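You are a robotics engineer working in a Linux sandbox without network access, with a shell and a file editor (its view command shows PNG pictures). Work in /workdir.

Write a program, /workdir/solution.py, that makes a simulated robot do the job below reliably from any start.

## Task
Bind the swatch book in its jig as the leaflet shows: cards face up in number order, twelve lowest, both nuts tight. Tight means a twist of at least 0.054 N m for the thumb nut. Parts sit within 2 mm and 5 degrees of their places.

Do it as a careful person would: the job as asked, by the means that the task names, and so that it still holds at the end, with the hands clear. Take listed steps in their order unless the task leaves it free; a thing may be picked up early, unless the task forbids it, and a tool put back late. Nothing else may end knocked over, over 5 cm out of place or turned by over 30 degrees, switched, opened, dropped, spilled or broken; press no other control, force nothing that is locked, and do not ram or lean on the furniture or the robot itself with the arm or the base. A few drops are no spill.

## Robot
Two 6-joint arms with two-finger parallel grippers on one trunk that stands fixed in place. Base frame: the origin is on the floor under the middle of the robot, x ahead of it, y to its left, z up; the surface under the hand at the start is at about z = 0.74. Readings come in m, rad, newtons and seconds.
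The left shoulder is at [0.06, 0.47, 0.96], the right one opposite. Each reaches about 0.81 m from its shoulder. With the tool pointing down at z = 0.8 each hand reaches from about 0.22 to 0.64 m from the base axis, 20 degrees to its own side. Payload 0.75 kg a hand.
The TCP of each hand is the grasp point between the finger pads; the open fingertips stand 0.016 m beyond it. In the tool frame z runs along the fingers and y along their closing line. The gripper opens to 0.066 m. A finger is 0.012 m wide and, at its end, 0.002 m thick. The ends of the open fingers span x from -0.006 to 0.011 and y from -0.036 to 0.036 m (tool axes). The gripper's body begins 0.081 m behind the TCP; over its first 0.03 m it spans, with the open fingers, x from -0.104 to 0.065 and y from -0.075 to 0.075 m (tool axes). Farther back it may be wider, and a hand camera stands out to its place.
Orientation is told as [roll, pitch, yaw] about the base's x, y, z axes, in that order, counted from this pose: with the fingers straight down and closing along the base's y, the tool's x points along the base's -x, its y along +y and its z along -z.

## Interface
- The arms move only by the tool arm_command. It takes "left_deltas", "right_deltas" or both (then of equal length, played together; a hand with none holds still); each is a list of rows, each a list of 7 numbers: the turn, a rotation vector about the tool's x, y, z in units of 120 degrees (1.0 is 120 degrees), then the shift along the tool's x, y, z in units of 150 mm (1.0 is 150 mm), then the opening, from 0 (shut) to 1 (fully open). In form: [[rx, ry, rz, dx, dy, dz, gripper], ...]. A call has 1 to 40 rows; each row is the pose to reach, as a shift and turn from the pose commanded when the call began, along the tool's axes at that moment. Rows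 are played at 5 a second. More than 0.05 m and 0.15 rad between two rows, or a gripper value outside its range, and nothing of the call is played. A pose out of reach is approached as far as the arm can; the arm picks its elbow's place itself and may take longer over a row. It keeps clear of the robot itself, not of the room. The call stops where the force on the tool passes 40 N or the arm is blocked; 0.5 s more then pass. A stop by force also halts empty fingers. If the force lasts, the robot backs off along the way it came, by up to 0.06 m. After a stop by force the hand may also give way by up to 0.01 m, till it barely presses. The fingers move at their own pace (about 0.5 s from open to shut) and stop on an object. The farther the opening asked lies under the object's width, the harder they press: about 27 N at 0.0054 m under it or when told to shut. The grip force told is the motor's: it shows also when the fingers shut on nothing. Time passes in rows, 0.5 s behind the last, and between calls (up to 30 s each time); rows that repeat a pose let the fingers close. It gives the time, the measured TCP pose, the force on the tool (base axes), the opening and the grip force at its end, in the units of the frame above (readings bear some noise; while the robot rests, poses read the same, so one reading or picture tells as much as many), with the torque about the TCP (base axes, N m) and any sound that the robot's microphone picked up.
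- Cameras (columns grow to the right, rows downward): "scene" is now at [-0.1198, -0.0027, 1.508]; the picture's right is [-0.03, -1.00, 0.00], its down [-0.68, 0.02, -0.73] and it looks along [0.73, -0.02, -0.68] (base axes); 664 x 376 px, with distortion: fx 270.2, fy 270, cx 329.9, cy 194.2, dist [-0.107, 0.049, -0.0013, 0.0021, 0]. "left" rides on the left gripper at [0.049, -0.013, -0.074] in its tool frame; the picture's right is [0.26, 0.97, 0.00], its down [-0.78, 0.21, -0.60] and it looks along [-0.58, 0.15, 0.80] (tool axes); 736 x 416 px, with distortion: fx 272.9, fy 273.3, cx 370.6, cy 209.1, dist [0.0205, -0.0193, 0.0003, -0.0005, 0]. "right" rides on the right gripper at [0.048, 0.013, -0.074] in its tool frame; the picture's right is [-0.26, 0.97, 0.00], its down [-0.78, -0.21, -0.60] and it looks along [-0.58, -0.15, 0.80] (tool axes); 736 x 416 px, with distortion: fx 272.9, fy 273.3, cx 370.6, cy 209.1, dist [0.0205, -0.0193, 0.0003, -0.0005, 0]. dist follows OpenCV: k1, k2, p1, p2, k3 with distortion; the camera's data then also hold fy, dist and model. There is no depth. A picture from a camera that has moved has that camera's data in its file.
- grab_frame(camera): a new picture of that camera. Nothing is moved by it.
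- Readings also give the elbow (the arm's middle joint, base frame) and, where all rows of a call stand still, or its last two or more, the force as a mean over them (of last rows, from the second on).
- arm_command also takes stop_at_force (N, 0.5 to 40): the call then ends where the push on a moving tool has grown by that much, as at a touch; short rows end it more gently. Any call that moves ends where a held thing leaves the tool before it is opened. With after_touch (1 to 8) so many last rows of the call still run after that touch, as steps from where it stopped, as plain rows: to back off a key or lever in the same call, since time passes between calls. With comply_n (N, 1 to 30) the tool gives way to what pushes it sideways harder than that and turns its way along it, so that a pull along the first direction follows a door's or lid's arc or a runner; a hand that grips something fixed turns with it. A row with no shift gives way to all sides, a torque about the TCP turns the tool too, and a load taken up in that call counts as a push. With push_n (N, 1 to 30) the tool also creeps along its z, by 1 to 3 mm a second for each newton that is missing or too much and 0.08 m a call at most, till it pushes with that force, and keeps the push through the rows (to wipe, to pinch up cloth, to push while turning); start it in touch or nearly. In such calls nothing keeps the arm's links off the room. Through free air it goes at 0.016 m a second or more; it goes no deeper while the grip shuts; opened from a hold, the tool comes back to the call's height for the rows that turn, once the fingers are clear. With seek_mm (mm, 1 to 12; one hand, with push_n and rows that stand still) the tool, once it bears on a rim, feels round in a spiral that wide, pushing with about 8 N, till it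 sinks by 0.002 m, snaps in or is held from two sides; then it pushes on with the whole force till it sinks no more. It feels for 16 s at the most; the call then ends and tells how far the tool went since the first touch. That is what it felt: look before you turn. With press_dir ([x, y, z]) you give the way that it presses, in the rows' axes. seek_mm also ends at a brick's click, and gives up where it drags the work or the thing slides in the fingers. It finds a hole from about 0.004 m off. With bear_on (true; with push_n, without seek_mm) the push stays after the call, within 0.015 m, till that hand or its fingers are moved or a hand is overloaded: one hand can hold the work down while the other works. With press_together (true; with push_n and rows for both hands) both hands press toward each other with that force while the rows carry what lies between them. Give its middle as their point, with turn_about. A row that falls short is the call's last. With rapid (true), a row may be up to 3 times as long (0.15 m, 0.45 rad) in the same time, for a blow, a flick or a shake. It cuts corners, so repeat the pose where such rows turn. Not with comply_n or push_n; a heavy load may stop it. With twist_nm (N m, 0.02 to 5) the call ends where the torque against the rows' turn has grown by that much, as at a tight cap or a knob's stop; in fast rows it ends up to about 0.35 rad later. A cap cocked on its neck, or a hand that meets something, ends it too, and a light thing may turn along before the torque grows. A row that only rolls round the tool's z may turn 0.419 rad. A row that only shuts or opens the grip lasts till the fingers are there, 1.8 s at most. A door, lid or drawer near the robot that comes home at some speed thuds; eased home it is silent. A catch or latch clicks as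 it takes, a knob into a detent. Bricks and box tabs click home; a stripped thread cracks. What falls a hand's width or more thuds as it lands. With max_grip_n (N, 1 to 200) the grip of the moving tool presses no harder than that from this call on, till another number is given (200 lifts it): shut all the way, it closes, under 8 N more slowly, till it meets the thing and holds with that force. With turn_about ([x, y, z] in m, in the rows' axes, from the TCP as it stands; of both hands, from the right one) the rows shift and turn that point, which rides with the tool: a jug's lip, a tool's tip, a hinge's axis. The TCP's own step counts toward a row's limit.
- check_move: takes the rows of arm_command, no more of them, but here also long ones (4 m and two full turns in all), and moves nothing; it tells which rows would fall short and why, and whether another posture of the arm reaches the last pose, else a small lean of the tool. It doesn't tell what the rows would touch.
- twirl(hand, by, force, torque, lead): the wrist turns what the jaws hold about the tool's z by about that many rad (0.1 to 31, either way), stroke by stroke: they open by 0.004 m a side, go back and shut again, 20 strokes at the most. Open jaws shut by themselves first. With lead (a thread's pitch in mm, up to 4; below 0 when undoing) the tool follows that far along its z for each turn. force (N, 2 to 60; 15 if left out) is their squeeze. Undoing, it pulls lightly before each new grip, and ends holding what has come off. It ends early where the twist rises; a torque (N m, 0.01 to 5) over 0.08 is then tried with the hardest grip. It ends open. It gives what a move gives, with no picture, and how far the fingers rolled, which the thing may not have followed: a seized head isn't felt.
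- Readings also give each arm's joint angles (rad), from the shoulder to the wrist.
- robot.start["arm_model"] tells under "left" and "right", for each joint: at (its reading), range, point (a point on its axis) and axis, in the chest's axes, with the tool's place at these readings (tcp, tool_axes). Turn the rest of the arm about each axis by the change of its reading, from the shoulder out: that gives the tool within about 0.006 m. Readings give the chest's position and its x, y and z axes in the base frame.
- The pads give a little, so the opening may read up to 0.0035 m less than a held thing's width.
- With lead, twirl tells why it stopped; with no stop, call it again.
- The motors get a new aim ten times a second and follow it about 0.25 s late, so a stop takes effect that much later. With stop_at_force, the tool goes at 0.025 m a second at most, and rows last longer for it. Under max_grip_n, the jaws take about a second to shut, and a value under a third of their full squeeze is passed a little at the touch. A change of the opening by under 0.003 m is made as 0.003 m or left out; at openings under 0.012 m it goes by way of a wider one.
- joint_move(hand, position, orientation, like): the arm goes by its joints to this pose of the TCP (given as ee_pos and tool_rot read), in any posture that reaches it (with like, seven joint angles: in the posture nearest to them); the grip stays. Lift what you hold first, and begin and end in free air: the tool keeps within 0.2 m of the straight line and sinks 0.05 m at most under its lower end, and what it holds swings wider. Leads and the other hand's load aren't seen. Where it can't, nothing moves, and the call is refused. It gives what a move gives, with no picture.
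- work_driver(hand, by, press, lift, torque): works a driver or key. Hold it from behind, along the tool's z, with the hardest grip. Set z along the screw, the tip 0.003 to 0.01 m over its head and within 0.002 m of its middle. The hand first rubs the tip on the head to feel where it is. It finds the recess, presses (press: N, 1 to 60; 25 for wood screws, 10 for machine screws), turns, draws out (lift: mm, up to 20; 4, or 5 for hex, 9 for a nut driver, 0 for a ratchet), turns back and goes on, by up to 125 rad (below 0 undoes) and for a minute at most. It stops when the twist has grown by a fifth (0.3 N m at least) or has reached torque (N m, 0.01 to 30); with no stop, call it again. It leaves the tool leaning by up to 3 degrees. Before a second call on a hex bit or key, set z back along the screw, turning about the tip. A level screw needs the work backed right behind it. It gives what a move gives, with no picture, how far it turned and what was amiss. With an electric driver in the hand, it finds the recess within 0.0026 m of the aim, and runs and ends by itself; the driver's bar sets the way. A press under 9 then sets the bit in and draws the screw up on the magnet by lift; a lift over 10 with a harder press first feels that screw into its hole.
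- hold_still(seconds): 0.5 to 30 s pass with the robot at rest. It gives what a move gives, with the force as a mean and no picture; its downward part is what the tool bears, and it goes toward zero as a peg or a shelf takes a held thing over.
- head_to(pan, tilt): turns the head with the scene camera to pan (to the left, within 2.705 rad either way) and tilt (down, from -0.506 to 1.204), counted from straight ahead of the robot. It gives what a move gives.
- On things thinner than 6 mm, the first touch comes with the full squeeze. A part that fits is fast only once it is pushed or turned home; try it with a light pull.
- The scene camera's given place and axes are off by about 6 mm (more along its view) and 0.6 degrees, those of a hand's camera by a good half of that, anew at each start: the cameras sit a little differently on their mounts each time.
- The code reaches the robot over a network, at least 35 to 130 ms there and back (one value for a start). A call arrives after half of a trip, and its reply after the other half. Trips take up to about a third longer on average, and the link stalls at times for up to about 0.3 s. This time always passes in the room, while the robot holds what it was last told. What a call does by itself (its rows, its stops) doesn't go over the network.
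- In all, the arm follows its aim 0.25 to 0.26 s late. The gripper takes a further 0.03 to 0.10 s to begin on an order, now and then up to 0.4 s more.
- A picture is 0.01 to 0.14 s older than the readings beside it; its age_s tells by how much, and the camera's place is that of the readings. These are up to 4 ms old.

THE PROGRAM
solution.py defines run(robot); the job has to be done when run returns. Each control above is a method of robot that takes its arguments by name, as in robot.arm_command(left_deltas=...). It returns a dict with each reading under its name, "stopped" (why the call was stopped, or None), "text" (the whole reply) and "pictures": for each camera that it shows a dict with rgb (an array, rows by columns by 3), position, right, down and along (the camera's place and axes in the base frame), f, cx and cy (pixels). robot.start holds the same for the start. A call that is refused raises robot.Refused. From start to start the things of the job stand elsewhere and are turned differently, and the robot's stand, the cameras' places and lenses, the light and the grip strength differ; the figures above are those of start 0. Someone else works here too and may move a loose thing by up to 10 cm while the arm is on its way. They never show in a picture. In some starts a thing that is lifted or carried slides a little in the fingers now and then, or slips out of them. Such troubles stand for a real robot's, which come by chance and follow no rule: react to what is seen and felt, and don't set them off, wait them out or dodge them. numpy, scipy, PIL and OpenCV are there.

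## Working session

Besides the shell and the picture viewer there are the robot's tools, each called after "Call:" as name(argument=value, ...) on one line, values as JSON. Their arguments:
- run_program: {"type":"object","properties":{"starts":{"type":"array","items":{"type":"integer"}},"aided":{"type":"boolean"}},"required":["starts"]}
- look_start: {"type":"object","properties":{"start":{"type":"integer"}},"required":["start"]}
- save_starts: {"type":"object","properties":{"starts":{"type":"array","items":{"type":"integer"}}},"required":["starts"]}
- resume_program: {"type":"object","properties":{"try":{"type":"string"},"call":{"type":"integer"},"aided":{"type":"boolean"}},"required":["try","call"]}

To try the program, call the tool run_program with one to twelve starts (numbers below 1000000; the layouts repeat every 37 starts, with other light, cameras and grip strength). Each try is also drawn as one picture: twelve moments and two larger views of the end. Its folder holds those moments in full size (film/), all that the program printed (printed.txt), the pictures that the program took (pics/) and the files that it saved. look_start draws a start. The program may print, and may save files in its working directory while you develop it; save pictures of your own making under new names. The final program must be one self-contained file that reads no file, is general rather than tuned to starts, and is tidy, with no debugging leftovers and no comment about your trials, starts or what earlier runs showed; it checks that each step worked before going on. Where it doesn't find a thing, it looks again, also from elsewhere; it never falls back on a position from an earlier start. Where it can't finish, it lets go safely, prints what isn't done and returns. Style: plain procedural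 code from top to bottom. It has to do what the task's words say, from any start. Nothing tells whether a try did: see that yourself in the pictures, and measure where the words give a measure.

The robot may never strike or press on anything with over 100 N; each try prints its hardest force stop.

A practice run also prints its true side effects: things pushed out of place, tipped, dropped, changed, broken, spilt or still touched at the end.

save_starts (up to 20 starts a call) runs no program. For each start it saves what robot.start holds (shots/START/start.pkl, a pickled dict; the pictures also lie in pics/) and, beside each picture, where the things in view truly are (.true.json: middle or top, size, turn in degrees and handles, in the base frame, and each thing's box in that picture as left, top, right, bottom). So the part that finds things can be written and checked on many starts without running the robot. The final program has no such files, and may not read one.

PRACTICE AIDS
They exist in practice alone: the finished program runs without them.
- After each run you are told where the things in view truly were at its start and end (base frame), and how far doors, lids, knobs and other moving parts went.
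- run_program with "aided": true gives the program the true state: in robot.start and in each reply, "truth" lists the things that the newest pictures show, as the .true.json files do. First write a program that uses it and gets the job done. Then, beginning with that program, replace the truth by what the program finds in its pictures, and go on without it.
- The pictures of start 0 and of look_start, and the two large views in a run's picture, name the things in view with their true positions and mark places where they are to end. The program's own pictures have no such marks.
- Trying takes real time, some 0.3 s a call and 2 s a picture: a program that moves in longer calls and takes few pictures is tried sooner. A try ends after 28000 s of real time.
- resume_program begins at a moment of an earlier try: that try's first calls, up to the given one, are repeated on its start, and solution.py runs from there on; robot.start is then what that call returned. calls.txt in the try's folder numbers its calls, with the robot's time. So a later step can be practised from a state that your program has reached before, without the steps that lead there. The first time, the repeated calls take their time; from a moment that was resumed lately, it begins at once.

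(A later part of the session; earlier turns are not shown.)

```bash
cd /workdir; cat src/h_hand.py src/j_job.py
```

```text
# ---------------------------------------------------------------- handling

def nut_in_hand(arm, seen):
    """One picture hardly tells how far off a nut is: it has kept its height in the fingers or has slid straight down."""
    ray = seen[:3, 3] - arm.mount[:3, 3]
    level = shifted(seen, *ray * (arm.in_hand[2, 3] - seen[2, 3]) / ray[2])
    across = level[0, 3] - arm.in_hand[0, 3]
    return shifted(level, *-ray * across / ray[0]) if across > 1.3 * MM else level


def fit_in_hand(job, arm):
    """Measure how the hand holds its thing.  Gives the view, with the thing masked out."""
    view, thing = hand_view(arm), arm.held
    doubt = np.r_[3 * MM, 0.4 * MM + 0.02 * abs(arm.in_hand[0, 3]), 1.5 * MM, 1.5 * DEG, 3 * DEG, 1.5 * DEG]
    fits = [fit_thing(job, [view], thing, arm.T @ arm.in_hand, doubt, True)]
    if fits[0].score < SURE:
        slips = [pose(np.array(shift) * MM) for shift in ((5, 0, 0), (-5, 0, 0), (0, 0, 5), (0, 0, -5))]
        slips += [pose(TIP, turn((0, angle * DEG, 0))) @ pose(-TIP) for angle in (-24, -12, 12, 24) if thing.shape is not NUT]
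        fits[0].score += 0.06
        fits = ranked(fits + [fit_thing(job, [view], thing, arm.T @ slip @ arm.in_hand, doubt, True) for slip in slips])
    if fits[0].score < 0.62:
        raise Trouble(f"the hand does not show the {thing.name} as it should")
    seen = inv(arm.T) @ fits[0].T
    arm.in_hand = nut_in_hand(arm, seen) if thing.shape is NUT else seen
    mask_out(view, apply(fits[0].T, corners_of(thing.shape)), 3)
    return view


def way_out(job, arm, thing):
    """The shortest slide within the arm's reach that brings a gripped thing out from under others."""
    face = apply(thing.T, footprint(thing.shape))
    below = [other for other in job.things if other.shape not in (CARD, FRONT) or other.placed or other is thing]
    for length, angle in itertools.product(np.arange(0, 60, 5) * MM, ALL_ROUND):
        slide = length * np.array([np.cos(angle), np.sin(angle), 0])
        if np.all(ground(job, face + slide, 1 * MM + 2 * MM * (length > 0), below) < face[:, 2] + 3 * MM) \
                and strain(arm, shifted(arm.T, *slide), 0.0) < np.inf:
            return slide
    return np.zeros(3)


def reach_for(job, thing, grasp):
    """Look at a thing from above its grasp, and bring the fingers down to that."""
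    arm, planned, shape = grasp.arm, thing.T, thing.shape
    choose_opening(arm, grasp.opening)
    travel(job, arm, shifted(planned @ grasp.hand, z=grasp.rise + HOVER))
    if thing in job.parts:
        if not sight(job, view_of(job, arm, thing), thing):
            raise Trouble(f"the {thing.name} is not where it was")
        if thing.shape is not shape or off_by(planned @ grasp.hand, thing.T @ grasp.hand, finger_points(grasp.opening)[:9]) > 6 * MM:
            raise Moved(f"the {thing.name} lies a little differently")
    hand = thing.T @ grasp.hand
    creep(arm, shifted(hand, z=grasp.rise + 17 * MM), 5 * MM)
    settle(arm, shifted(hand, z=grasp.rise + 5 * MM), (1.0 if thing in job.nuts or thing.placed else 1.5) * MM)
    lower(arm, hand)


def is_gripping(arm, width):
    return -4.5 * MM < arm.opening - width < 2.5 * MM


def take_hold(job, thing, grasp):
    reach_for(job, thing, grasp)
    set_grip(grasp.arm, 0, thing.shape.force)
    if not is_gripping(grasp.arm, grasp.width):
        job.misses.append(finger_tips(thing.T @ grasp.hand, grasp.opening))
        raise Trouble(f"the fingers have missed the {thing.name}")


def lift(job, arm):
    """Raise the held thing straight up until it is clear of what is beside it."""
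    creep(arm, shifted(arm.T, z=max(15 * MM, headroom(job, arm, arm.T, 3 * MM) + 6 * MM)), 5 * MM, free=False)


def pick(job, thing, grasp):
    arm = grasp.arm
    take_hold(job, thing, grasp)
    slide = way_out(job, arm, thing)
    arm.held, arm.in_hand, arm.grasp = thing, inv(grasp.hand), grasp
    arm.in_hand[[0, 2], 3] = (inv(arm.T) @ thing.T)[[0, 2], 3]
    arm.origin, thing.T = shifted(thing.T, *slide), None
    if slide.any():
        creep(arm, shifted(arm.T, *slide[:2], 1 * MM), free=False)
    lift(job, arm)
    fit_in_hand(job, arm)


def let_go(arm, rise=35 * MM):
    """Open the fingers and draw them straight up."""
    if arm.held:
        arm.held.T, arm.held = arm.T @ arm.in_hand, None
    set_grip(arm, max(arm.grip, arm.opening + 10 * MM))
    move(arm, shifted(arm.T, z=rise), step=8 * MM)


def set_down(job, arm, spot):
    thing = arm.held
    travel(job, arm, shifted(spot @ inv(arm.in_hand), z=25 * MM))
    fit_in_hand(job, arm)
    hand = within_reach(arm, spot @ inv(arm.in_hand), spot[:3, 3])
    creep(arm, shifted(hand, z=16 * MM), 5 * MM)
    settle(arm, shifted(hand, z=8 * MM), 2 * MM)
    lower(arm, hand)
    let_go(arm)
    thing.T = level_pose(*thing.T[:2, 3], spot[2, 3], yaw_of(thing.T))
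    if not sight(job, view_of(job, arm, thing), thing):
        raise Trouble(f"the {thing.name} does not lie where it was put")


def rake(job, thing):
    """Press the shut fingertips on a small part that lies too far off to be gripped, and draw it toward the robot."""
    point, face = thing.T[:3, 3], apply(thing.T, footprint(thing.shape))
    arm = nearer_arm(job, point)
    hand = leant_into_reach(arm, hand_pose(point + UP * 2 * MM, facing_yaw(arm, point)), point)
    reach_for(job, thing, Record(arm=arm, hand=inv(thing.T) @ hand, opening=0.0, rise=6 * MM))
    way = min(([-0.08, y, 0] for y in (0, 0.035, -0.035)), key=lambda way: ground(job, face + way, 5 * MM, [thing]).max())
    pressing = shifted(arm.T, z=-9 * MM)
    move(arm, pressing, shifted(pressing, *way), step=4 * MM)
    let_go(arm)
    thing.T = shifted(thing.T, *0.8 * np.array(way))
    locate(job, thing)


def put_aside(job, thing, goals=None, leans=LEANS):
    """Move a part to a free spot; with goals, to one from which a new grasp takes it there."""
    yaws = [yaw_of(thing.T)] if thing in job.nuts else [yaw_of(job.jig.T), yaw_of(thing.T)]
    handy = job.jig.T[:3, 3] if job.front.placed else nearer_arm(job, thing.T[:3, 3]).shoulder * (1, 0.6, 1) + (0.28, 0, 0)
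    spots = [(cost + norm(spot[:2, 3] - handy[:2]) + 0.2 * k, spot) for k, yaw in enumerate(yaws)
             for cost, spot in free_spots(job, thing, yaw)]
    tried, choice, here, options = [], None, thing.T, grasps(job, thing)
    for _, spot in sorted(spots, key=lambda spot: spot[0]):
        if any(off_by(spot, other, HOLES) < 0.035 for other in tried + [here]) or len(tried) > 15:
            continue
        tried.append(spot)
        ends = [spot @ turned for turned in thing.shape.turns]
        grasp = plan_grasp(job, thing, options, ends, landing=True)
        if not grasp and not choice and thing.shape is LYING_NUT and (shift := plan_grasp(job, thing, options, [spot], True)):
            choice = shift, spot
        if grasp:
            thing.T = spot
            onward = goals is None or plan_grasp(job, thing, grasps(job, thing, leans), goals)
            thing.T = here
            if onward or not choice:
                choice = grasp, ends[grasp.goal]
            if onward:
                break
    if not choice and thing.shape in (BAR, NUT) and here[0, 3] > 0.5:
        rake(job, thing)
        raise Moved(f"the {thing.name} has been drawn nearer")
    if not choice:
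        raise Trouble(f"there is no way to take the {thing.name}")
    pick(job, thing, choice[0])
    set_down(job, choice[0].arm, choice[1])


def put_back(job, arm):
    """Lay the held thing where it came from or, if it lay badly there, on a free spot near by."""
    spot, grasp = arm.origin, arm.grasp
    if tilt_of(spot) > 4 * DEG or spot[2, 3] > ON_RAILS + 15 * MM or arm.held.shape is NUT:
        spots = sorted((free for _, free in free_spots(job, arm.held, yaw_of(spot))), key=lambda free: off_by(free, spot))
        spot = next((free for free in spots if strain(arm, free @ grasp.hand, HOVER) < np.inf), spot)
    lift(job, arm)
    travel(job, arm, shifted(spot @ grasp.hand, z=25 * MM))
    lower(arm, shifted(spot @ grasp.hand, z=1 * MM))


def free_hands(job):
    """Put back what a hand still holds, and draw the open hands up."""
    for arm in job.arms:
        if arm.held:
            set_grip(arm, 0, arm.held.shape.force)
            if is_gripping(arm, arm.grasp.width):
                put_back(job, arm)
        if arm.grip == 0 or apply(arm.T, TIP)[2] < FREE_AIR - 10 * MM:
            let_go(arm)


def persist(job, thing, step, *arguments, attempts=10):
    """Try a step with a thing until it works.  After a mishap the hands are freed and the thing is looked for."""
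    upset, losses = False, 0
    for attempts_left in reversed(range(attempts)):
        try:
            if upset:
                recover(job, thing)
            return step(job, *arguments)
        except Trouble as trouble:
            losses += isinstance(trouble, Lost)
            if not attempts_left or losses == 2:
                raise
            upset = not isinstance(trouble, Moved)
            if upset:
                print(f"{trouble}; trying again")


def recover(job, thing):
    free_hands(job)
    if thing is job.jig or thing in job.parts:
        locate_book(job)
    if thing in job.parts and not thing.placed:
        locate_board(job, min(job.boards, key=lambda board: off_by(board.T, thing.T)))
        locate(job, thing)


# ---------------------------------------------------------------- bringing things within reach

def rests_on(thing, host):
    x, y, z = apply(inv(host.T) @ thing.T, footprint(thing.shape) - UP * thing.shape.thick).T
    return thing is not host and np.any(inside(x, y, host.shape.box, 1 * MM) & (np.abs(z) < 2 * MM))


def shove(arm, way):
    """Move over the table against a load, leading the hand on by what that holds it back.  Gives the way made."""
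    start, goal = arm.T, shifted(arm.T, *way)
    creep(arm, goal, 6 * MM, free=False)
    creep(arm, shifted(goal, *np.clip((goal - arm.T)[:2, 3], -0.02, 0.02)), 4 * MM, free=False)
    move(arm, arm.T)
    return (arm.T - start)[:2, 3]


def drag(job, thing, way):
    """Grip the jig or a board and slide it over the table."""
    grasp = plan_grasp(job, thing, grasps(job, thing), [shifted(thing.T, *way)])
    if not grasp:
        raise Trouble(f"there is no way to take the {thing.name}")
    take_hold(job, thing, grasp)
    job.homes.setdefault(thing, thing.T)
    made = shove(grasp.arm, way)
    for other in with_load(job, thing):
        other.T = shifted(other.T, *made)
    let_go(grasp.arm)


def clear_lane(job, carrier, shift):
    """Put aside the parts that lie on the table where the jig or a board is to slide."""
    for part in [job.bar, job.back] + job.nuts:
        places = [inv(shifted(carrier.T, x=x)) @ part.T for x in (shift / 3, shift)]
        if not part.placed and not board_under(job, part) \
                and any(inside(*apply(T, footprint(part.shape)).T[:2], carrier.shape.box, 12 * MM).any() for T in places):
            persist(job, part, put_aside, part, attempts=6)


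def jig_draw(job):
    """How far the jig must come toward the robot for both hands to lay cards and for one to stand over the posts."""
    for draw in np.arange(0, 0.16, 0.005):
        back = shifted(job.jig.T, x=-draw) @ pose(UP * (JIG_BED + THICK))
        laying = [back @ hand_pose((20 * MM, 0, 0.06), 0, (0, np.sign(arm.shoulder[1]) * 25 * DEG, 0)) for arm in job.arms]
        turning = [back @ hand_pose(hole + UP * 0.07, 0) for hole in HOLES]
        if all(stretch(arm, hand) < REACH - 0.015 for arm, hand in zip(job.arms, laying)) \
                and all(min(stretch(arm, hand) for arm in job.arms) < REACH - 0.012 for hand in turning):
            break
    return draw


def draw_jig(job):
    """Clear the way and draw the jig within reach of both hands."""
    draw = jig_draw(job)
    if draw > 8 * MM:
        clear_lane(job, job.jig, -draw)
        locate(job, job.jig)
        drag(job, job.jig, (-jig_draw(job), 0))
        locate(job, job.jig)
        if jig_draw(job) > 15 * MM:
            raise Moved("the jig has not come far enough")


def best_shift(job, board, part):
    """How far a board should slide away from the robot, or toward it, for a sheet on it to be in easy reach."""
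    load = {thing: thing.T for thing in with_load(job, board)}
    costs = {}
    for shift in np.arange(-7, 5) * 0.01:
        for thing, T in load.items():
            thing.T = shifted(T, x=shift)
        grasp = plan_grasp(job, part, grasps(job, part), seats(job, part))
        costs[shift] = (grasp.total if grasp else 99) + abs(shift) / 0.02 + 2 * (shift != 0)
    for thing, T in load.items():
        thing.T = T
    shift = min(costs, key=costs.get)
    shift += 8 * MM * np.sign(shift)
    return shift if shift and plan_grasp(job, board, grasps(job, board), [shifted(board.T, x=shift)]) else 0.0


def shift_board(job, board, shift):
    clear_lane(job, board, shift)
    locate_board(job, board)
    drag(job, board, (shift, 0))
    locate_board(job, board)


def push_back(job, thing):
    """Return the jig or a board to the place from which it was drawn."""
    for _ in range(3):
        way = (job.homes[thing] - thing.T)[:2, 3]
        if abs(way[0]) < 20 * MM or (thing is job.jig and way[0] < 0):
            return
        if thing is job.jig:
            locate_book(job)
            push = plan_grasp(job, thing, grasps(job, thing, grips=JIG_PUSHES), [shifted(thing.T, x=way[0])])
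            if not push:
                raise Trouble("there is no way to push the jig back")
            reach_for(job, thing, push)
            made = shove(push.arm, (way[0] + 4 * MM, 0))
            for other in book_of(job):
                other.T = shifted(other.T, *made - (4 * MM, 0))
            move(push.arm, shifted(push.arm.T, x=-10 * MM), aloft(shifted(push.arm.T, x=-10 * MM)), step=10 * MM)
            locate_book(job)
        else:
            locate_board(job, thing)
            drag(job, thing, (job.homes[thing] - thing.T)[:2, 3])


# ---------------------------------------------------------------- the job

def make_job(robot):
    job = Record(arms=[make_arm(robot, side) for side in ("left", "right")], homes={}, misses=[],
                 cards=[make_thing(f"card {number}", CARD, number) for number in range(12, 0, -1)],
                 back=make_thing("back cover", BACK), front=make_thing("front cover", FRONT), bar=make_thing("spine bar", BAR),
                 nuts=[make_thing(f"{which} nut", NUT) for which in ("first", "second")],
                 jig=make_thing("jig", JIG), leaflet=make_thing("leaflet", LEAFLET),
                 boards=[make_thing("left board", board_shape(RAILS)), make_thing("right board", board_shape(SHORT_RAILS))])
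    job.parts = [job.back] + job.cards + [job.front, job.bar] + job.nuts
    job.things = job.parts + job.boards + [job.jig, job.leaflet]
    return job


def board_pose(cards):
    """The pose of a board, from those of its cards that lie on one grid."""
    def on_grid(anchor):
        places = [inv(anchor) @ T for T in cards]
        return np.array([T[:2, 3] for T in places if abs(yaw_of(T)) < 3 * DEG
                         and np.abs(wrap(T[:2, 3] / SLOTS * 2 * np.pi) * SLOTS / (2 * np.pi)).max() < 7 * MM])

    anchor = max(cards, key=lambda T: len(on_grid(T)))
    middle = (on_grid(anchor).min(0) + on_grid(anchor).max(0)) / 2
    return level_pose(*apply(anchor, (*middle, 0))[:2], BOARD_TOP, np.median([yaw_of(T) for T in cards]))


def find_things(job):
    """Calibrate the arms on the cards and find all the other things."""
    places = survey(job.arms)
    for card in job.cards:
        card.T = places.get(card.number)
    ys = np.sort([T[1, 3] for T in places.values()])
    gap = np.diff(ys).argmax()
    for board, side in zip(job.boards, (1, -1)):
        board.T = board_pose([T for T in places.values() if side * (T[1, 3] - ys[gap:gap + 2].mean()) > 0])
    search(job, [job.jig], (job.boards[0].T[:3, 3] + job.boards[1].T[:3, 3]) / 2)
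    job.leaflet.T = level_pose(job.jig.T[0, 3] + 0.19, job.jig.T[1, 3], TABLE, np.pi / 2)
    search(job, [thing for thing in job.things if thing.T is None], job.boards[1].T[:3, 3])


def fetch(job, part):
    """Pick a part up so that the hand can put it into the book.  Gives the grasp."""
    for other in job.parts:
        if not other.placed and rests_on(other, part):
            persist(job, other, put_aside, other, attempts=6)
    if part.shape is LYING_NUT:
        put_aside(job, part)
        raise Moved(f"the {part.name} has been stood up")
    goals, leans = seats(job, part), [0.0] if part.shape is NUT else LEANS
    grasp, board = plan_grasp(job, part, grasps(job, part, leans), goals), board_under(job, part)
    if part.shape in (CARD, FRONT) and board and (not grasp or grasp.total > 5) and (shift := best_shift(job, board, part)):
        shift_board(job, board, shift)
        raise Moved(f"the {part.name} has been brought within reach")
    if not grasp or (part.shape is NUT and likelihood(job, part, NUT, part.T) < 0.9):
        put_aside(job, part, goals, leans)
        raise Moved(f"the {part.name} has been laid ready")
    pick(job, part, grasp)
    return grasp


def fit_part(job, part):
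    if not part.placed and not is_entered(job, part):
        grasp = fetch(job, part)
        if part.shape is NUT:
            start_nut(job, grasp.arm)
        else:
            insert(job, grasp.arm, grasp.goal)
    if part.shape is NUT:
        tighten(job, part)
    elif part is not job.back:
        press_home(job, part)
    part.placed = True


def withdraw(job):
    free_hands(job)
    for arm in job.arms:
        park(arm)


def run(robot):
    job, done = make_job(robot), 0
    try:
        persist(job, None, find_things, attempts=2)
        persist(job, job.jig, draw_jig, attempts=4)
        for part in job.parts:
            persist(job, part, fit_part, part)
            done += 1
            if part in (job.bar, job.nuts[-1]):
                persist(job, job.jig, square_book, part is job.bar, attempts=3)
        for thing in job.homes:
            persist(job, thing, push_back, thing, attempts=3)
        persist(job, None, withdraw, attempts=3)
        print("The swatch book is bound.")
    except Trouble as trouble:
        print(f"Stopped: {trouble}.  Not done:", ", ".join(part.name for part in job.parts[done:]) or "tidying up")
        with contextlib.suppress(Trouble):
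            persist(job, None, withdraw, attempts=3)
```

```bash
cd /workdir; cat src/i_book.py; cat dev.py main_dev.py main_log.py
```

```text
# ---------------------------------------------------------------- stacking the book

def stack_height(job):
    return sum(thing.shape.thick for thing in job.things if thing.placed and thing.shape in (CARD, FRONT, BAR))


def free_posts(job):
    return HOLES[sum(nut.placed for nut in job.nuts):]


def seats(job, part):
    """The poses in which a part has its place in the book; for a nut, on the tip of a free post."""
    if part is job.back:
        return [job.jig.T @ pose(UP * (JIG_BED + THICK))]
    if part in job.nuts:
        place = free_posts(job)[0] + UP * (POST_HEIGHT + NUT_HEIGHT)
    else:
        place = HOLES.mean(0) - part.shape.marks.mean(0) + UP * (stack_height(job) + part.shape.thick)
    return [job.back.T @ pose(place) @ turned for turned in part.shape.turns]


def is_seated(job, part, tolerance=2 * MM):
    corners = corners_of(part.shape)
    misses = [apply(part.T, corners) - apply(seat, corners) for seat in seats(job, part)]
    return any(np.abs(miss[:, 2]).max() < tolerance and np.abs(miss).max() < 9 * MM for miss in misses)


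def is_entered(job, part):
    """Has the part gone into the jig's pocket, or onto the posts?"""
    if part is job.back:
        return is_seated(job, part, 2.5 * MM) and tilt_of(part.T) < 1.2 * DEG
    if part.shape is LYING_NUT:
        return False
    holes = apply(inv(job.back.T) @ part.T, part.shape.marks - UP * part.shape.thick)
    return norm(holes[:, None, :2] - free_posts(job)[:, :2], axis=2).min(1).max() < 3.5 * MM \
        and holes[:, 2].max() < POST_HEIGHT + (3 if part.shape is NUT else -1.2) * MM


def play_in_hole(view, hole):
    """How far a post stands from the middle of its hole in the bar, going by the dark gap at its foot."""
    out = ring_edge(np.zeros(3), 1.0, 32)[:, :3]
    out = out[out @ unit((view.T[:3, 3] - hole) * (1, 1, 0)) > -0.2]
    offsets = footprint(Record(box=rectangle(0, 0, 1.6, 1.6)), 0.2 * MM)
    offsets = offsets[norm(offsets, axis=1) < 0.85 * MM]
    post, gap = (sample(channel(view, "dark"), project(view, hole + offsets[:, None] + out * (POST_RADIUS + step)))
                 for step in (-0.3 * MM, 0.3 * MM))
    return offsets[(gap - post).mean(1).argmax()]


def sight_posts(job, view):
    """Measure where the free posts stand, and tell if they are there."""
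    for nut in job.nuts:
        if nut.placed:
            mask_out(view, apply(nut.T, corners_of(NUT)), 3)
    posts, before = free_posts(job), job.back.T
    shape = (barred_posts_shape if job.bar.placed else posts_shape)(posts, stack_height(job))
    doubt = np.r_[[4 * MM] * 2, 1 * MM, [0.2 * DEG] * 2, 1.5 * DEG]
    fits = [fit_edges([view], shape, shifted(before, x * MM, y * MM), doubt, True)
            for x, y in ((0, 0), (4, 0), (-4, 0), (0, 4), (0, -4))]
    fit = max(fits, key=lambda fit: fit.support * min(1.0, fit.seen / 0.6) - off_by(fit.T, before, posts) / 0.1)
    if fit.support < 0.65 or fit.seen < 0.55:
        return False
    move_along(book_of(job), before, fit.T)
    job.back.T = level_pose(*fit.T[:3, 3], yaw_of(fit.T))
    if job.bar.placed:
        job.back.T[:3, 3] += play_in_hole(view, apply(fit.T, posts[0] + UP * stack_height(job)))
    return True


def take_aim(job, arm, hand):
    """Look at the held part and at what it goes into, from beside and above the hand's pose at the entry."""
    part, hand = arm.held, shifted(hand, z=22 * MM)
    target = apply(job.jig.T, (JIG_STRIPE[0], 0, 0)) if part is job.back else \
        apply(job.back.T, free_posts(job).mean(0) + UP * POST_HEIGHT)
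    local = apply(inv(hand), target)
    aside = np.sign((arm.shoulder - target) @ hand[:3, 1]) * (arm.grasp.width / 2 + 30 * MM + 8 * MM * (part is job.back))
    for side in (1, 1.3, -1):
        step = hand[:3, :2] @ (local[0] - 30 * MM, local[1] + side * aside)
        travel(job, arm, shifted(hand, *step - hand[:3, 2] * step[2] / hand[2, 2]))
        view = fit_in_hand(job, arm)
        if sight(job, view, job.jig) if part is job.back else sight_posts(job, view):
            return
    raise Trouble("the jig is not where it was")


def line_up(arm, hand, points, tolerance):
    """Come down to just over a pose, with some points of the held part exactly over their places."""
    move(arm, shifted(hand, z=22 * MM), step=0.015)
    creep(arm, shifted(hand, z=13 * MM))
    creep(arm, shifted(hand, z=7 * MM))
    settle(arm, shifted(hand, z=3 * MM), tolerance, points, 10)


def insert(job, arm, which):
    """Lower the held part into the jig's pocket or onto the posts."""
    part = arm.held
    marks, entry = part.shape.marks, JIG_WALLS - JIG_BED if part is job.back else POST_HEIGHT - stack_height(job)
    for _ in range(4):
        take_aim(job, arm, shifted(seats(job, part)[which], z=entry) @ inv(arm.in_hand))
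        seat = seats(job, part)[which]
        mouth = shifted(seat, z=entry)
        hand = within_reach(arm, mouth @ inv(arm.in_hand), apply(mouth, marks.mean(0) - UP * part.shape.thick))
        line_up(arm, hand, apply(arm.in_hand, marks), 1.2 * MM if part is job.back else 0.7 * MM)
        lower(arm, shifted(hand, z=-4.5 * MM), 1.2 * MM)
        fit_in_hand(job, arm)
        if apply(arm.T @ arm.in_hand, marks)[:, 2].max() < mouth[2, 3] - 2 * MM:
            break
        creep(arm, shifted(hand, z=15 * MM), 5 * MM, free=False)
    else:
        raise Trouble(f"the {part.name} does not go into its place")
    room = apply(hand, finger_points(arm.opening))[:, 2].min() - (seat[2, 3] - part.shape.thick + 1 * MM)
    lower(arm, shifted(hand, z=-min(entry, room)), 4 * MM)
    let_go(arm, max(35 * MM, 10 * MM - arm.grasp.depth))
    part.T = seat
    if not sight(job, view_of(job, arm, part), part) or not is_entered(job, part):
        raise Trouble(f"the {part.name} does not lie in its place")


def press_home(job, part):
    """Press a part down with the shut fingers if it has stuck on the posts."""
    touches = [grip(0 if part is job.bar else 30, 0, yaw, 0, (-1,), room=0) for yaw in (0, 180, 90, 270)]
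    for _ in range(2):
        touch = None if is_seated(job, part) else plan_grasp(job, part, grasps(job, part, grips=touches), [part.T])
        if touch:
            reach_for(job, part, touch)
            arm, seat = touch.arm, min(seats(job, part), key=lambda seat: off_by(seat, part.T, HOLES))
            lower(arm, shifted(arm.T, z=(seat @ touch.hand)[2, 3] - 2.5 * MM - arm.T[2, 3]))
            let_go(arm)
            part.T = seat
            if not sight(job, view_of(job, arm, part), part):
                raise Trouble(f"the {part.name} does not lie in its place")
    if not is_seated(job, part, 4 * MM):
        raise Trouble(f"the {part.name} does not go down the posts")


# ---------------------------------------------------------------- the nuts

PITCH = 0.8 * MM
THREAD_RUN = 5 * MM                             # from where a nut takes on its post down to the bar
STROKE = 160 * DEG                              # of the wrist, to either side
NUT_OPENING = 2 * NUT_RADIUS + 12 * MM
TIGHT = 0.065                                   # N m beyond the wrist's own friction


def seated_height(job):
    return job.back.T[2, 3] + stack_height(job) + NUT_HEIGHT


def upright_hand(arm, point, rolled):
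    """The hand pointing straight down and rolled so far, with its fingertips about a point of a nut's axis."""
    return hand_pose(point, facing_yaw(arm, point) - rolled) @ pose(TIP - NUT_AXIS)


def comes_along(job, arm):
    """Pull lightly on the held nut, and tell by two pictures if the book follows it."""
    before, start, in_hand = fit_in_hand(job, arm), arm.T, arm.in_hand
    for _ in range(3):
        if arm.T[2, 3] < start[2, 3] + 2.5 * MM:
            creep(arm, shifted(start, z=3.5 * MM), 1.2 * MM, free=False)
    after = fit_in_hand(job, arm)
    face = footprint(Record(box=rectangle(40, 0, 56, 60)), 1 * MM) + UP * (stack_height(job) - BAR_THICK / 2)
    was, now = (project(view, apply(job.back.T, face[None])) for view in (before, after))
    seen = unhidden(before, was) & unhidden(after, was) & unhidden(after, now)
    followed, stayed = (norm(sample(channel(after, "colour"), pixels) - sample(channel(before, "colour"), was), axis=2)[seen].sum()
                        for pixels in (was, now))
    return followed < stayed or arm.in_hand[2, 3] > in_hand[2, 3] + 2 * MM


def start_nut(job, arm):
    """Press the held nut onto its post with a short turn.  Until it holds there, try again a little to the sides."""
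    nut = arm.held

    def on_tip(offset):
        middle = apply(seats(job, nut)[0], offset - UP * NUT_HEIGHT / 2)
        over_book = wrap(facing_yaw(arm, middle) - yaw_of(job.back.T) - np.pi)
        hand = upright_hand(arm, middle, np.clip(over_book - 0.4, -STROKE, STROKE - 0.8))
        held = apply(arm.in_hand, -UP * NUT_HEIGHT / 2)
        return shifted(hand, *middle - apply(hand, held)), held

    for offset in [np.zeros(3), *ring_edge(np.zeros(3), 1.2 * MM, 5)[::-1, :3], *ring_edge(np.zeros(3), 2.2 * MM, 6)[:, :3]]:
        take_aim(job, arm, on_tip(offset)[0])
        hand, held = on_tip(offset)
        if norm((held - NUT_AXIS)[:2]) > 4 * MM or tilt_of(arm.in_hand) > 6 * DEG:
            raise Trouble(f"the {nut.name} sits askew in the fingers")
        line_up(arm, hand, held, 0.5 * MM)
        creep(arm, shifted(hand, z=-4 * MM), 1.2 * MM, free=False)
        move(arm, shifted(arm.T, z=-1.5 * MM))
        roll(arm, 0.8, held)
        pressed = arm.T
        if comes_along(job, arm):
            creep(arm, shifted(pressed, z=-1 * MM), 1.2 * MM, free=False)
            let_go(arm, 22 * MM)
            nut.T[2, 3] = seated_height(job) + THREAD_RUN
            return
        creep(arm, shifted(arm.T, z=10 * MM), 5 * MM, free=False)
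    raise Trouble(f"the {nut.name} does not take on its post")


def sight_nut(job, arm, nut):
    """Measure a nut on its post from close above, starting from several guesses, as it hardly shows against the bar."""
    view, guesses = hand_view(arm), ring_edge(np.zeros(3), 4 * MM, 6)[:, :3]
    fits = [fit_thing(job, [view], nut, nut.T, LEVEL, True)]
    if fits[0].score < FOUND:
        fits = ranked(fits + [fit_thing(job, [view], nut, shifted(nut.T, *guess), LEVEL, True) for guess in guesses])
    if fits[0].score < 0.6 or norm(fits[0].T[:2, 3] - nut.T[:2, 3]) > 8 * MM:
        nut.placed = False
        raise Trouble(f"the {nut.name} is not on its post")
    accept(nut, fits[0])


def grip_nut(job, arm, nut, level):
    """Roll the open hand back about a nut on its post, and grip that with the fingertips at a level."""
    roll_back(arm, -STROKE)
    sight_nut(job, arm, nut)
    hand = upright_hand(arm, np.r_[nut.T[:2, 3], level], -STROKE)
    if off_by(hand, arm.T, NUT_AXIS, (1, 1, 0.5)) > 0.8 * MM:
        settle(arm, hand, 0.7 * MM, NUT_AXIS, 8)
        move(arm, arm.T)
    set_grip(arm, 0)
    if not is_gripping(arm, 2 * NUT_RADIUS):
        raise Trouble(f"the fingers have missed the {nut.name}")


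def turn_nut(arm, nut, seated, twists):
    """Turn a gripped nut by one stroke, in shorter steps as it nears its seat, and add the twists felt to the list.

    Tells if it has become tight.
    """
    first, to_go = len(twists), (nut.T[2, 3] - seated) / PITCH * 2 * np.pi
    angle = np.clip(to_go + 6, 2.5, 2 * STROKE)
    while angle > 0.05:
        idle = np.median(twists[:max(first, len(twists) - 4)])
        step = min(angle, 0.2 if max(twists[-2:]) > idle + 0.05 and to_go < 15 else max(0.8, to_go - 12))
        twists.append(roll(arm, step))
        angle, to_go, nut.T = angle - step, to_go - step, shifted(nut.T, z=-PITCH * step / (2 * np.pi))
        if len(twists) >= first + 4 and np.mean(twists[-4:]) > idle + TIGHT:
            return True
    return False


def tighten(job, nut):
    """Run a nut down its post, stroke by stroke, until two grips in a row have felt it tight."""
    place, seated = nut.T[:3, 3].copy(), seated_height(job)
    arm = min(job.arms, key=lambda arm: stretch(arm, upright_hand(arm, place, 0)))
    nut.T, nut.placed = level_pose(*place, 0), True
    if norm(apply(arm.T, NUT_AXIS) - place) > 0.03:
        choose_opening(arm, NUT_OPENING)
    arm.grip = NUT_OPENING
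    travel(job, arm, upright_hand(arm, place + UP * 15 * MM, -STROKE))
    twists, tight = [roll(arm, 0.4) for _ in range(6)], 0
    for _ in range(20):
        grip_nut(job, arm, nut, max(nut.T[2, 3] - 7.5 * MM, seated - 6 * MM))
        tight = (tight + 1) * turn_nut(arm, nut, seated, twists)
        nut.T[:2, 3] = apply(arm.T, NUT_AXIS)[:2]
        set_grip(arm, NUT_OPENING)
        if tight == 2:
            break
    else:
        raise Trouble(f"the {nut.name} does not become tight")
    move_along([thing for thing in book_of(job) if thing is not nut], pose(place), pose(nut.T[:3, 3]))
    nut.T[2, 3] = seated
    let_go(arm)


# ---------------------------------------------------------------- squaring the book

def pocket_offset(job):
    """The step from the front cover to the middle of the jig's pocket, in its own frame, as seen from two sides."""
    point, steps = job.front.T[:3, 3], []
    arm = nearer_arm(job, point)
    for swing in (-80 * DEG, 80 * DEG):
        travel(job, arm, view_pose(arm, point - UP * 0.03, facing_yaw(arm, point) + swing, 0.22))
        view = view_of(job, arm, job.front)
        if sight(job, view, job.front) and sight(job, view, job.jig):
            step = inv(job.front.T) @ job.jig.T
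            steps.append((*(job.jig.T - job.front.T)[:2, 3] @ job.front.T[:2, :2], 0, yaw_of(step)))
    if not steps:
        raise Trouble("the book is not where it was")
    return level_pose(*np.mean(steps, 0))


def square_book(job, squeezes):
    """Squeeze the sheets flush at least so many times, and slide the book to the middle of the jig's pocket."""
    for count in range(3):
        offset = pocket_offset(job)
        if count >= squeezes and off_by(offset, np.eye(4), [np.zeros(3), HOLES.mean(0)]) < 1.25 * MM:
            return
        grasp = plan_grasp(job, job.front, grasps(job, job.front, grips=BOOK_GRIPS), [job.front.T])
        if not grasp:
            raise Trouble("there is no way to take the book")
        take_hold(job, job.front, grasp)
        settle(grasp.arm, job.front.T @ offset @ grasp.hand, 0.5 * MM, tries=5)
        move_along(book_of(job)[1:], job.front.T, job.front.T @ offset)
        let_go(grasp.arm, grasp.rise + 10 * MM)


# dev hooks: record views, compare with truth, checkpoints
import sys,pickle,time,copy,traceback,inspect
sys.path.insert(0,'/workdir')
import book
from book import *
np.set_printoptions(precision=2,suppress=True,linewidth=200)
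NAMES='lemon ochre orange scarlet rose violet ultramarine turquoise sap burnt slate lamp'.split()
CAP=[2300,5400];VIEWS=[];TAG=[''];CALLS=[0];TR={};NOW=[0.0];CK={};T0=time.time()
def log(*a): print(f'[{CALLS[0]} {NOW[0]:.0f}s r{time.time()-T0:.0f} v{len(VIEWS)-1}]',*a,file=open('log.txt','a'))
def hook(name):
    def deco(f):
        old=getattr(book,name);new=lambda *a,**k:f(old,*a,**k);setattr(book,name,new);globals()[name]=new;return new
    return deco
@hook('hand_view')
def _(old,arm):
    v=old(arm)
    VIEWS.append(dict(side=arm.side,q=arm.q,T=v.T,tool=arm.T,opening=arm.opening,lens={k:x for k,x in v.lens.items() if k!='rgb'},png=cv2.imencode('.png',v.lens['rgb'])[1],free=cv2.imencode('.png',v.free)[1],t=arm.reply['t'],tag=inspect.stack()[2].function,marks=[]))
    return v
SH={k:getattr(book,k) for k in'CARD FRONT BACK BAR NUT LYING_NUT JIG'.split()}
def shname(s): return next(k for k,v in SH.items() if v is s)
def desc(T): return f'{T[:3,3]*1e3-(0,0,740)} y{np.degrees(yaw_of(T)):.1f} t{np.degrees(tilt_of(T)):.1f}'
def tru(thing):
    t=TR.get(NAMES[thing.number-1] if thing.number else {'jig':'binding'}.get(thing.name,thing.name.split()[0]))
    return f" true {np.array(t['centre'])*1e3-(0,0,740)} y{(t['yaw']+360)%360-180:.1f} t{t.get('tilt')}" if t else ''
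BEST=[None]
@hook('fit_thing')
def _(old,job,views,thing,*a,**k):
    f=old(job,views,thing,*a,**k)
    if BEST[0] is None or f.score>=BEST[0].score: BEST[0]=f
    return f
def best(thing):
    f=BEST[0];BEST[0]=None
    if f is None: return 'none'
    VIEWS[-1]['marks'].append((shname(f.shape),f.T));return f's{f.score:.2f}/{f.support:.2f}/{f.seen:.2f}'+' LYING'*(f.shape is LYING_NUT)
@hook('sight')
def _(old,job,view,thing):
    BEST[0]=None;was=thing.T;r=old(job,view,thing);log('sight',thing.name,r,best(thing),desc(thing.T),'d',(thing.T-was)[:3,3]*1e3,tru(thing),swatch_colour(view,thing.T) if thing.number else '');return r
@hook('close_look')
def _(old,job,thing,*a):
    BEST[0]=None;r=old(job,thing,*a);log('close',thing.name,f'{r:.2f}',best(thing),desc(thing.T) if r else a[0][:3,3],tru(thing));return r
@hook('fit_in_hand')
def _(old,job,arm):
    BEST[0]=None;was=arm.in_hand
    try: return old(job,arm)
    finally: d=difference(arm.in_hand,was);log('inhand',best(arm.held),'d',d[:3]*1e3,np.degrees(d[3:]),f'open {arm.opening*1e3:.1f} F{arm.reply[arm.side+"_gripper_force"]}')
@hook('sight_posts')
def _(old,job,view):
    was=job.back.T;EF.clear();r=old(job,view);VIEWS[-1]['marks'].append((stack_height(job),job.back.T));P=free_posts(job).mean(0)
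    log('posts',r,'d',(apply(job.back.T,P)-apply(was,P))*1e3,f'y{np.degrees(yaw_of(job.back.T)):.1f} z{job.back.T[2,3]*1e3-740:.1f}',' '.join(f'{f.support:.2f}/{f.seen:.1f}' for f in EF));return r
EF=[]
@hook('fit_edges')
def _(old,*a,**k):
    f=old(*a,**k);EF.append(f);del EF[:-5];return f
@hook('turn_nut')
def _(old,arm,nut,angle,tw):
    n=len(tw);z=arm.T[2,3]
    try: r=old(arm,nut,angle,tw);return r
    finally: log(f'turn seat {angle*1e3-740:.1f} idle {np.median(tw[:n]):.3f}',np.array(tw[n:]),f'nut {desc(nut.T)} tips {z*1e3-755.5:.1f}->{arm.T[2,3]*1e3-755.5:.1f} xy',(apply(arm.T,NUT_AXIS)[:2]-nut.T[:2,3])*1e3,f'open {arm.opening*1e3:.1f} F{arm.reply[arm.side+"_gripper_force"]}')
@hook('grip_nut')
def _(old,job,arm,nut,level):
    BEST[0]=None;was=nut.T;old(job,arm,nut,level);log('gripnut',best(nut),'d',(nut.T-was)[:3,3]*1e3,'in tool',(apply(inv(arm.T),nut.T[:3,3])-NUT_AXIS)[:2]*1e3)
@hook('roll')
def _(old,arm,a,*b):
    z=arm.T[2,3];r=old(arm,a,*b)
    if arm.held: log(f'roll {a:.1f} twist {r:.2f} dz {(arm.T[2,3]-z)*1e3:.1f} nut',desc(arm.T@arm.in_hand))
    return r
@hook('roll_back')
def _(old,arm,a):
    T=arm.T;old(arm,a);log('rollback drift',(apply(arm.T,NUT_AXIS)-apply(T,NUT_AXIS))*1e3,'bias',arm.bias/DEG)
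@hook('comes_along')
def _(old,job,arm):
    T=arm.T;r=old(job,arm);log('PULL',r,(arm.T-T)[:3,3]*1e3);return r
@hook('pocket_offset')
def _(old,job):
    r=old(job);log('POCKET',r[:2,3]*1e3,f'{yaw_of(r)/DEG:.1f}');return r
@hook('shove')
def _(old,arm,way):
    r=old(arm,way);log('shove',np.array(way)*1e3,r*1e3);return r
@hook('lose_aim')
def _(old,arm):
    log('ADRIFT',arm.side,inspect.stack()[4].function,inspect.stack()[5].function,desc(arm.T),str(arm.reply.get('stopped') or arm.reply.get('text'))[:100].replace('\n',' '));old(arm)
@hook('settle')
def _(old,arm,goal,tol=1.5e-3,points=TIP,tries=6):
    c=CALLS[0];r=old(arm,goal,tol,points,tries)
    if tol<1.3e-3: log(f'settle {CALLS[0]-c} calls',(apply(arm.T,points)-apply(goal,points)).reshape(-1,3).mean(0)*1e3)
    return r
@hook('lower')
def _(old,arm,goal,*a):
    c=CALLS[0];old(arm,goal,*a)
    log(f'lower {CALLS[0]-c}',(apply(arm.T,TIP)-apply(goal,TIP))*1e3)
def said(*a):
    print(*a);log('TROUBLE',*a)
book.print=said
@hook('recover')
def _(old,job,thing):
    checkpoint(job,'upset',thing);old(job,thing)
@hook('reach_for')
def _(old,job,thing,g):
    log('TAKE',thing.name,g.arm.side,f'cost{getattr(g,"total",0):.1f} lean{np.degrees(tilt_of(g.hand)):.0f} at',apply(g.hand,TIP)*1e3,f'w{getattr(g,"width",0)*1e3:.0f} o{g.opening*1e3:.0f}');old(job,thing,g)
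def save(**k): pickle.dump(dict(views=VIEWS,ck=CK,truth=TR,**k),open('log.pkl','wb'))
def load_view(d):
    v=make_view(dict(d['lens'],rgb=cv2.imdecode(d['png'],1)),d['T']);v.free=cv2.imdecode(d['free'],0);v.tool=d['tool'];v.q=d['q'];v.opening=d['opening'];v.side=d['side'];v.tag=d.get('tag');v.marks=d.get('marks',[]);return v
def truth(r): return {t['name'].split()[0]:t for t in r.get('truth',[])}
def armstate(arm): return {k:copy.deepcopy(v) for k,v in vars(arm).items() if k not in('robot','reply','held','grasp','sightings','fingers')}
def checkpoint(job,name,upset=None):
    CK[CALLS[0]]=dict(arms=[armstate(a) for a in job.arms],things={t.name:(t.T,t.placed) for t in job.things},lying=[t.name for t in job.nuts if t.shape is LYING_NUT],
        held=[(a.held.name,{k:v for k,v in vars(a.grasp).items() if k!='arm'}) if a.held else None for a in job.arms],
        homes={t.name:T for t,T in job.homes.items()},upset=upset and upset.name,more={k:v for k,v in vars(job).items() if isinstance(v,(np.ndarray,float,int))})
    log('CHECKPOINT',name,f'real {time.time()-T0:.0f}s')
    if name=='upset' or name in('found','spine bar'): save()
def restore(robot,run,call,start=None):
    c=pickle.load(open(f'/workdir/runs/{run}/log.pkl','rb'))['ck'][call]
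    r=Record(start=pickle.load(open('/workdir/shots/0/start.pkl','rb')));job=make_job(r);by={t.name:t for t in job.things}
    for a,s,h in zip(job.arms,c['arms'],c['held']):
        vars(a).update(s);a.robot=robot;a.reply={'t':0,a.side+'_gripper_force':0}
        if h: a.held=by[h[0]];a.grasp=Record(arm=a,**h[1])
    for n,(T,p) in c['things'].items(): by[n].T,by[n].placed=T,p
    for n in c.get('lying',[]): by[n].shape=LYING_NUT
    job.homes={by[n]:T for n,T in c.get('homes',{}).items()};job.upset=by.get(c.get('upset'));vars(job).update(c['more']);CALLS[0]=call
    return job
def watch(robot):
    TR.update(truth(robot.start))
    for name in'arm_command grab_frame twirl hold_still joint_move'.split():
        def w(f):
            def g(**k):
                if CALLS[0]>CAP[0] or time.time()-T0>CAP[1]: raise RuntimeError('cap')
                CALLS[0]+=1;r=f(**k);TR.update(truth(r));NOW[0]=r.get('t',NOW[0]);return r
            return g
        setattr(robot,name,w(getattr(robot,name)))

def failed():
    log(traceback.format_exc());print(traceback.format_exc().splitlines()[-1])
@hook('locate_board')
def _(old,job,b):
    was=b.T;old(job,b);log('BOARD',b.name,(b.T-was)[:2,3]*1e3,f'{(yaw_of(b.T)-yaw_of(was))/DEG:.1f}')
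@hook('survey')
def _(old,arms):
    r=old(arms);a,b=({s.card for s in arm.sightings} for arm in arms);log('SURVEY',len(r),'common',len(a&b));return r
import sys,os
sys.path.insert(0,'/workdir')
from dev import *
RESUME=None
def run(robot):
    watch(robot);job=restore(robot,*RESUME) if RESUME else make_job(robot)
    try:
        if not RESUME:
            persist(job,None,find_things,attempts=2);checkpoint(job,'found')
        elif job.upset: recover(job,job.upset)
        if not job.back.placed:
            persist(job,job.jig,draw_jig,attempts=4);checkpoint(job,'drawn')
        for part in job.parts:
            if not part.placed:
                persist(job,part,fit_part,part);checkpoint(job,part.name)
            if part in (job.bar,job.nuts[-1]) and not(part is job.bar and job.nuts[0].placed):
                persist(job,job.jig,square_book,part is job.bar,attempts=3);checkpoint(job,'squared')
        for thing in job.homes:
            persist(job,thing,push_back,thing,attempts=3);checkpoint(job,'back '+thing.name)
        persist(job,None,withdraw,attempts=3);log('DONE');print('DONE')
    except Exception:
        failed()
        try: withdraw(job)
        except Exception: pass
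    finally:
        save()
import sys,os
sys.path.insert(0,'/workdir')
from dev import *
RESUME=None
def trial(job,part):
    fetch(job,part);free_hands(job)
def run(robot):
    watch(robot);job=restore(robot,*RESUME) if RESUME else make_job(robot);bad=[];CAP[:]=800,1300
    def go(thing,*a,**k):
        try: persist(job,thing,*a,**k);checkpoint(job,thing.name)
        except Trouble as t: bad.append(str(t));log('FAILED',t);free_hands(job)
    try:
        if not RESUME:
            persist(job,None,find_things,attempts=2);checkpoint(job,'found')
            for t in [job.back,job.bar]+job.nuts: log('FOUND',t.name,desc(t.T),tru(t))
        elif job.upset: recover(job,job.upset)
        if not job.back.placed:
            persist(job,job.jig,draw_jig,attempts=4);checkpoint(job,'drawn')
            persist(job,job.back,fit_part,job.back,attempts=6);checkpoint(job,'back cover')
        for part in job.cards+[job.front]:
            g=plan_grasp(job,part,grasps(job,part),seats(job,part))
            if not g and board_under(job,part) is job.boards[0] and not best_shift(job,job.boards[0],part): continue
            if not g or g.total>5 or any(rests_on(o,part) for o in job.parts if not o.placed):
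                go(part,trial,part,attempts=5)
        go(job.bar,trial,job.bar,attempts=4)
        for nut in job.nuts: go(nut,put_aside,nut,attempts=4)
        for thing in job.homes: go(thing,push_back,thing,attempts=3)
        persist(job,None,withdraw,attempts=3);log('DONE');print('DONE',bad)
    except Exception:
        failed()
        try: withdraw(job)
        except Exception: pass
    finally:
        save()
```

```bash
cd /workdir; grep -n "TROUBLE\|CHECKPOINT" runs/035_start112/log.txt | cut -c1-160 | tail -20; tail -30 runs/035_start112/log.txt | cut -c1-220
```

```text
9:[93 174s r158 v43] CHECKPOINT found real 158s
27:[130 234s r213 v51] CHECKPOINT drawn real 213s
46:[174 302s r276 v60] CHECKPOINT back cover real 276s
59:[208 358s r339 v66] CHECKPOINT card 10 real 339s
70:[234 404s r384 v71] TROUBLE the left arm falls short; trying again
71:[234 404s r384 v71] CHECKPOINT upset real 384s
78:[257 449s r416 v77] TROUBLE the left arm falls short; trying again
79:[257 449s r416 v77] CHECKPOINT upset real 416s
95:[299 527s r470 v87] CHECKPOINT first nut real 470s
104:[321 552s r488 v91] CHECKPOINT second nut real 488s
110:[342 590s r510 v95] CHECKPOINT jig real 510s
[272 476s r435 v82] close spine bar 0.99 s0.99/0.99/1.00 [339.16 -82.82   9.86] y90.4 t0.2  true [341. -84.   8.] y90.0 t0
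[272 476s r436 v82] TAKE spine bar left cost3.8 lean25 at [ 0.    0.   -2.01] w18 o32
[275 490s r444 v83] sight spine bar True s0.97/0.97/1.00 [339.68 -82.93   9.66] y90.3 t0.2 d [ 0.52 -0.1  -0.2 ]  true [341. -84.   8.] y90.0 t0 
[279 496s r448 v83] ADRIFT left creep lower [331.19 -83.87  23.11] y0.5 t24.9 t: 495.6 left_ee_pos: [0.3324, -0.0846, 0.7611] left_tool_rot: [0.002, 0.431, 3.129] left_force: [-3
[279 496s r448 v83] FAILED the left arm falls short
[281 499s r451 v83] TAKE first nut right cost0.0 lean0 at [-0.17 -0.98 -7.5 ] w14 o28
[284 510s r457 v84] sight first nut True s1.00/1.00/1.00 [ 339.75 -282.92   15.77] y-45.2 t0.0 d [ 0.91 -0.07 -0.2 ]  
[286 514s r458 v84] settle 1 calls [ 0.42 -0.   -0.3 ]
[287 515s r459 v84] lower 1 [-1.6   0.75 -0.25]
[290 518s r462 v85] inhand s0.91/0.91/0.40 d [-0.22 -0.06  0.  ] [-0.01  0.01  0.  ] open 13.9 F12.5
[292 520s r464 v86] inhand s0.88/0.88/0.40 d [-0.01 -0.05  0.  ] [-0. -0.  0.] open 13.9 F12.5
[296 524s r468 v86] lower 2 [ 0.02  1.34 -0.31]
[299 527s r470 v87] sight first nut True s0.99/0.99/1.00 [ 368.41 -255.15   15.78] y-45.0 t0.0 d [-0.26 -0.78 -0.22]  
[299 527s r470 v87] CHECKPOINT first nut real 470s
[299 527s r471 v87] TAKE second nut right cost0.0 lean0 at [-0.94 -0.34 -7.5 ] w14 o28
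[302 531s r473 v88] sight second nut True s0.99/0.99/1.00 [ 394.21 -391.64    9.94] y-0.0 t0.0 d [ 0.34  0.18 -0.17]  
[309 538s r477 v88] settle 6 calls [-0.38 -0.73  0.09]
[310 540s r477 v88] lower 1 [-1.13  1.61 -0.06]
[313 543s r480 v89] inhand s0.97/0.97/0.37 d [-0.23  0.11  0.  ] [-0.04 -0.01  0.  ] open 13.9 F13.1
[315 545s r483 v90] inhand s0.90/0.90/0.37 d [-0.01  0.06  0.  ] [-0.05 -0.01  0.  ] open 13.9 F12.8
[318 549s r486 v90] lower 1 [ 1.38 -1.65  0.24]
[321 552s r488 v91] sight second nut True s0.98/0.98/0.96 [ 341.8  -286.5    15.93] y0.5 t0.0 d [ 0.34 -0.25 -0.07]  
[321 552s r488 v91] CHECKPOINT second nut real 488s
[328 564s r495 v93] close back cover 0.94 s0.94/0.94/0.87 [398.1   60.36  30.94] y90.3 t0.0  true [400.  59.  55.] y90.0 t0
[328 564s r495 v93] TAKE jig left cost0.2 lean0 at [  0.  72. -10.] w60 o60
[334 573s r499 v93] lower 2 [ 0.42  0.27 -0.25]
[337 580s r504 v93] shove [90.41  0.  ] [94.88  1.28]
[342 590s r510 v95] close back cover 0.98 s0.98/0.98/0.95 [490.63  61.71  30.94] y90.0 t0.0  true [492.  60.  55.] y90.0 t0
[342 590s r510 v95] CHECKPOINT jig real 510s
[343 594s r511 v95] DONE
```

```bash
cd /workdir; sed -n 1,9p runs/035_start112/log.txt | cut -c1-200; sed -n 59,80p runs/035_start112/log.txt | cut -c1-260; grep -n "out of reach" -r runs/035_start112/*.txt | head; ls runs/035_start112; sed -n 232,236p runs/035_start112/calls.txt | cut -c1-400
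```

```text
[54 94s r89 v25] SURVEY 12 common 6
[60 103s r97 v28] close jig 0.99 s0.99/0.99/0.83 [483.58  61.44  17.99] y90.0 t0.1  true [485.  60.  17.] y90.0 t0
[67 119s r111 v31] close back cover 0.92 s0.92/0.98/0.99 [ 637.15 -307.1    11.95] y5.4 t9.2  true [ 642. -308.   36.] y5.0 t9
[71 128s r119 v33] close spine bar 0.93 s0.96/0.96/1.00 [ 475.48 -136.82   21.  ] y149.0 t11.6  true [ 477. -138.   19.] y149.0 t0
[75 135s r126 v35] close first nut 0.98 s0.98/0.98/1.00 [327.68 -33.99  10.64] y-0.0 t0.2 
[80 150s r138 v37] close second nut 0.00 s0.52/0.52/0.42 LYING [0.53 0.12 0.77] 
[87 163s r149 v40] close second nut 0.97 s0.97/0.97/1.00 [ 393.86 -391.81   10.12] y-0.0 t0.0 
[93 174s r158 v43] close front cover 0.99 s0.99/0.99/0.99 [ 592.04 -138.72   16.07] y89.8 t1.6  true [ 593. -140.   15.] y90.0 t0
[93 174s r158 v43] CHECKPOINT found real 158s
[208 358s r339 v66] CHECKPOINT card 10 real 339s
[208 358s r343 v66] TAKE spine bar right cost0.8 lean0 at [ 0.  0. -4.] w18 o32
[211 368s r349 v67] sight spine bar True s0.97/0.97/1.00 [ 341.35 -242.71   10.05] y90.4 t0.1 d [-0.16 -0.38  0.04]  true [ 343. -243.    8.] y90.0 t0 
[215 374s r354 v67] lower 2 [-0.37  0.63  1.13]
[218 376s r361 v68] inhand s0.90/0.84/0.54 d [-1.13 -0.32  0.67] [0.08 0.38 0.13] open 17.0 F18.7
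[220 379s r365 v69] inhand s0.84/0.78/0.54 d [-0.91 -0.12  1.06] [ 0.06  0.32 -0.1 ] open 17.0 F18.9
[223 383s r370 v69] lower 1 [-0.13 -0.56 -0.72]
[226 385s r373 v70] sight spine bar True s0.95/0.95/0.88 [339.63 -82.64   9.96] y90.0 t0.0 d [-1.13  0.74 -0.04]  true [341. -84.   8.] y90.0 t0 
[226 385s r373 v70] TAKE spine bar left cost3.7 lean25 at [ 0.    0.   -2.01] w18 o32
[229 398s r380 v71] sight spine bar True s0.92/0.92/1.00 [339.39 -82.88   9.84] y90.2 t0.1 d [-0.24 -0.24 -0.11]  true [341. -84.   8.] y90.0 t0 
[234 404s r384 v71] ADRIFT left creep lower [330.31 -82.45  27.72] y0.2 t24.9 t: 403.6 left_ee_pos: [0.3315, -0.0832, 0.7657] left_tool_rot: [-0.011, 0.431, 3.123] left_force: [2
[234 404s r384 v71] TROUBLE the left arm falls short; trying again
[234 404s r384 v71] CHECKPOINT upset real 384s
[242 417s r394 v73] close back cover 0.94 s0.94/0.94/0.80 [398.39  60.48  30.94] y90.3 t0.0  true [400.  59.  55.] y90.0 t0
[245 423s r398 v74] BOARD right board [0.12 1.  ] -0.1
[249 430s r403 v76] close spine bar 0.99 s0.99/0.99/1.00 [339.06 -82.83  10.2 ] y90.3 t0.1  true [341. -84.   8.] y90.0 t0
[249 430s r404 v76] TAKE spine bar left cost3.8 lean25 at [ 0.    0.   -2.01] w18 o32
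[252 444s r412 v77] sight spine bar True s0.96/0.96/1.00 [339.43 -82.92   9.95] y90.4 t0.1 d [ 0.37 -0.09 -0.25]  true [341. -84.   8.] y90.0 t0 
[257 449s r416 v77] ADRIFT left creep lower [328.91 -82.46  27.62] y0.5 t24.8 t: 449.4 left_ee_pos: [0.3301, -0.0832, 0.7656] left_tool_rot: [-0.005, 0.429, 3.128] left_force: [1
[257 449s r416 v77] TROUBLE the left arm falls short; trying again
[257 449s r416 v77] CHECKPOINT upset real 416s
[265 463s r426 v79] close back cover 0.94 s0.94/0.94/0.80 [398.    60.89  30.94] y90.3 t0.0  true [400.  59.  55.] y90.0 t0
calls.txt
film
film.png
log.pkl
log.txt
pics
printed.txt
solution.py
232 401.8 s arm_command
233 402.8 s arm_command
234 403.6 s arm_command
235 405.0 s arm_command
236 406.6 s arm_command
```

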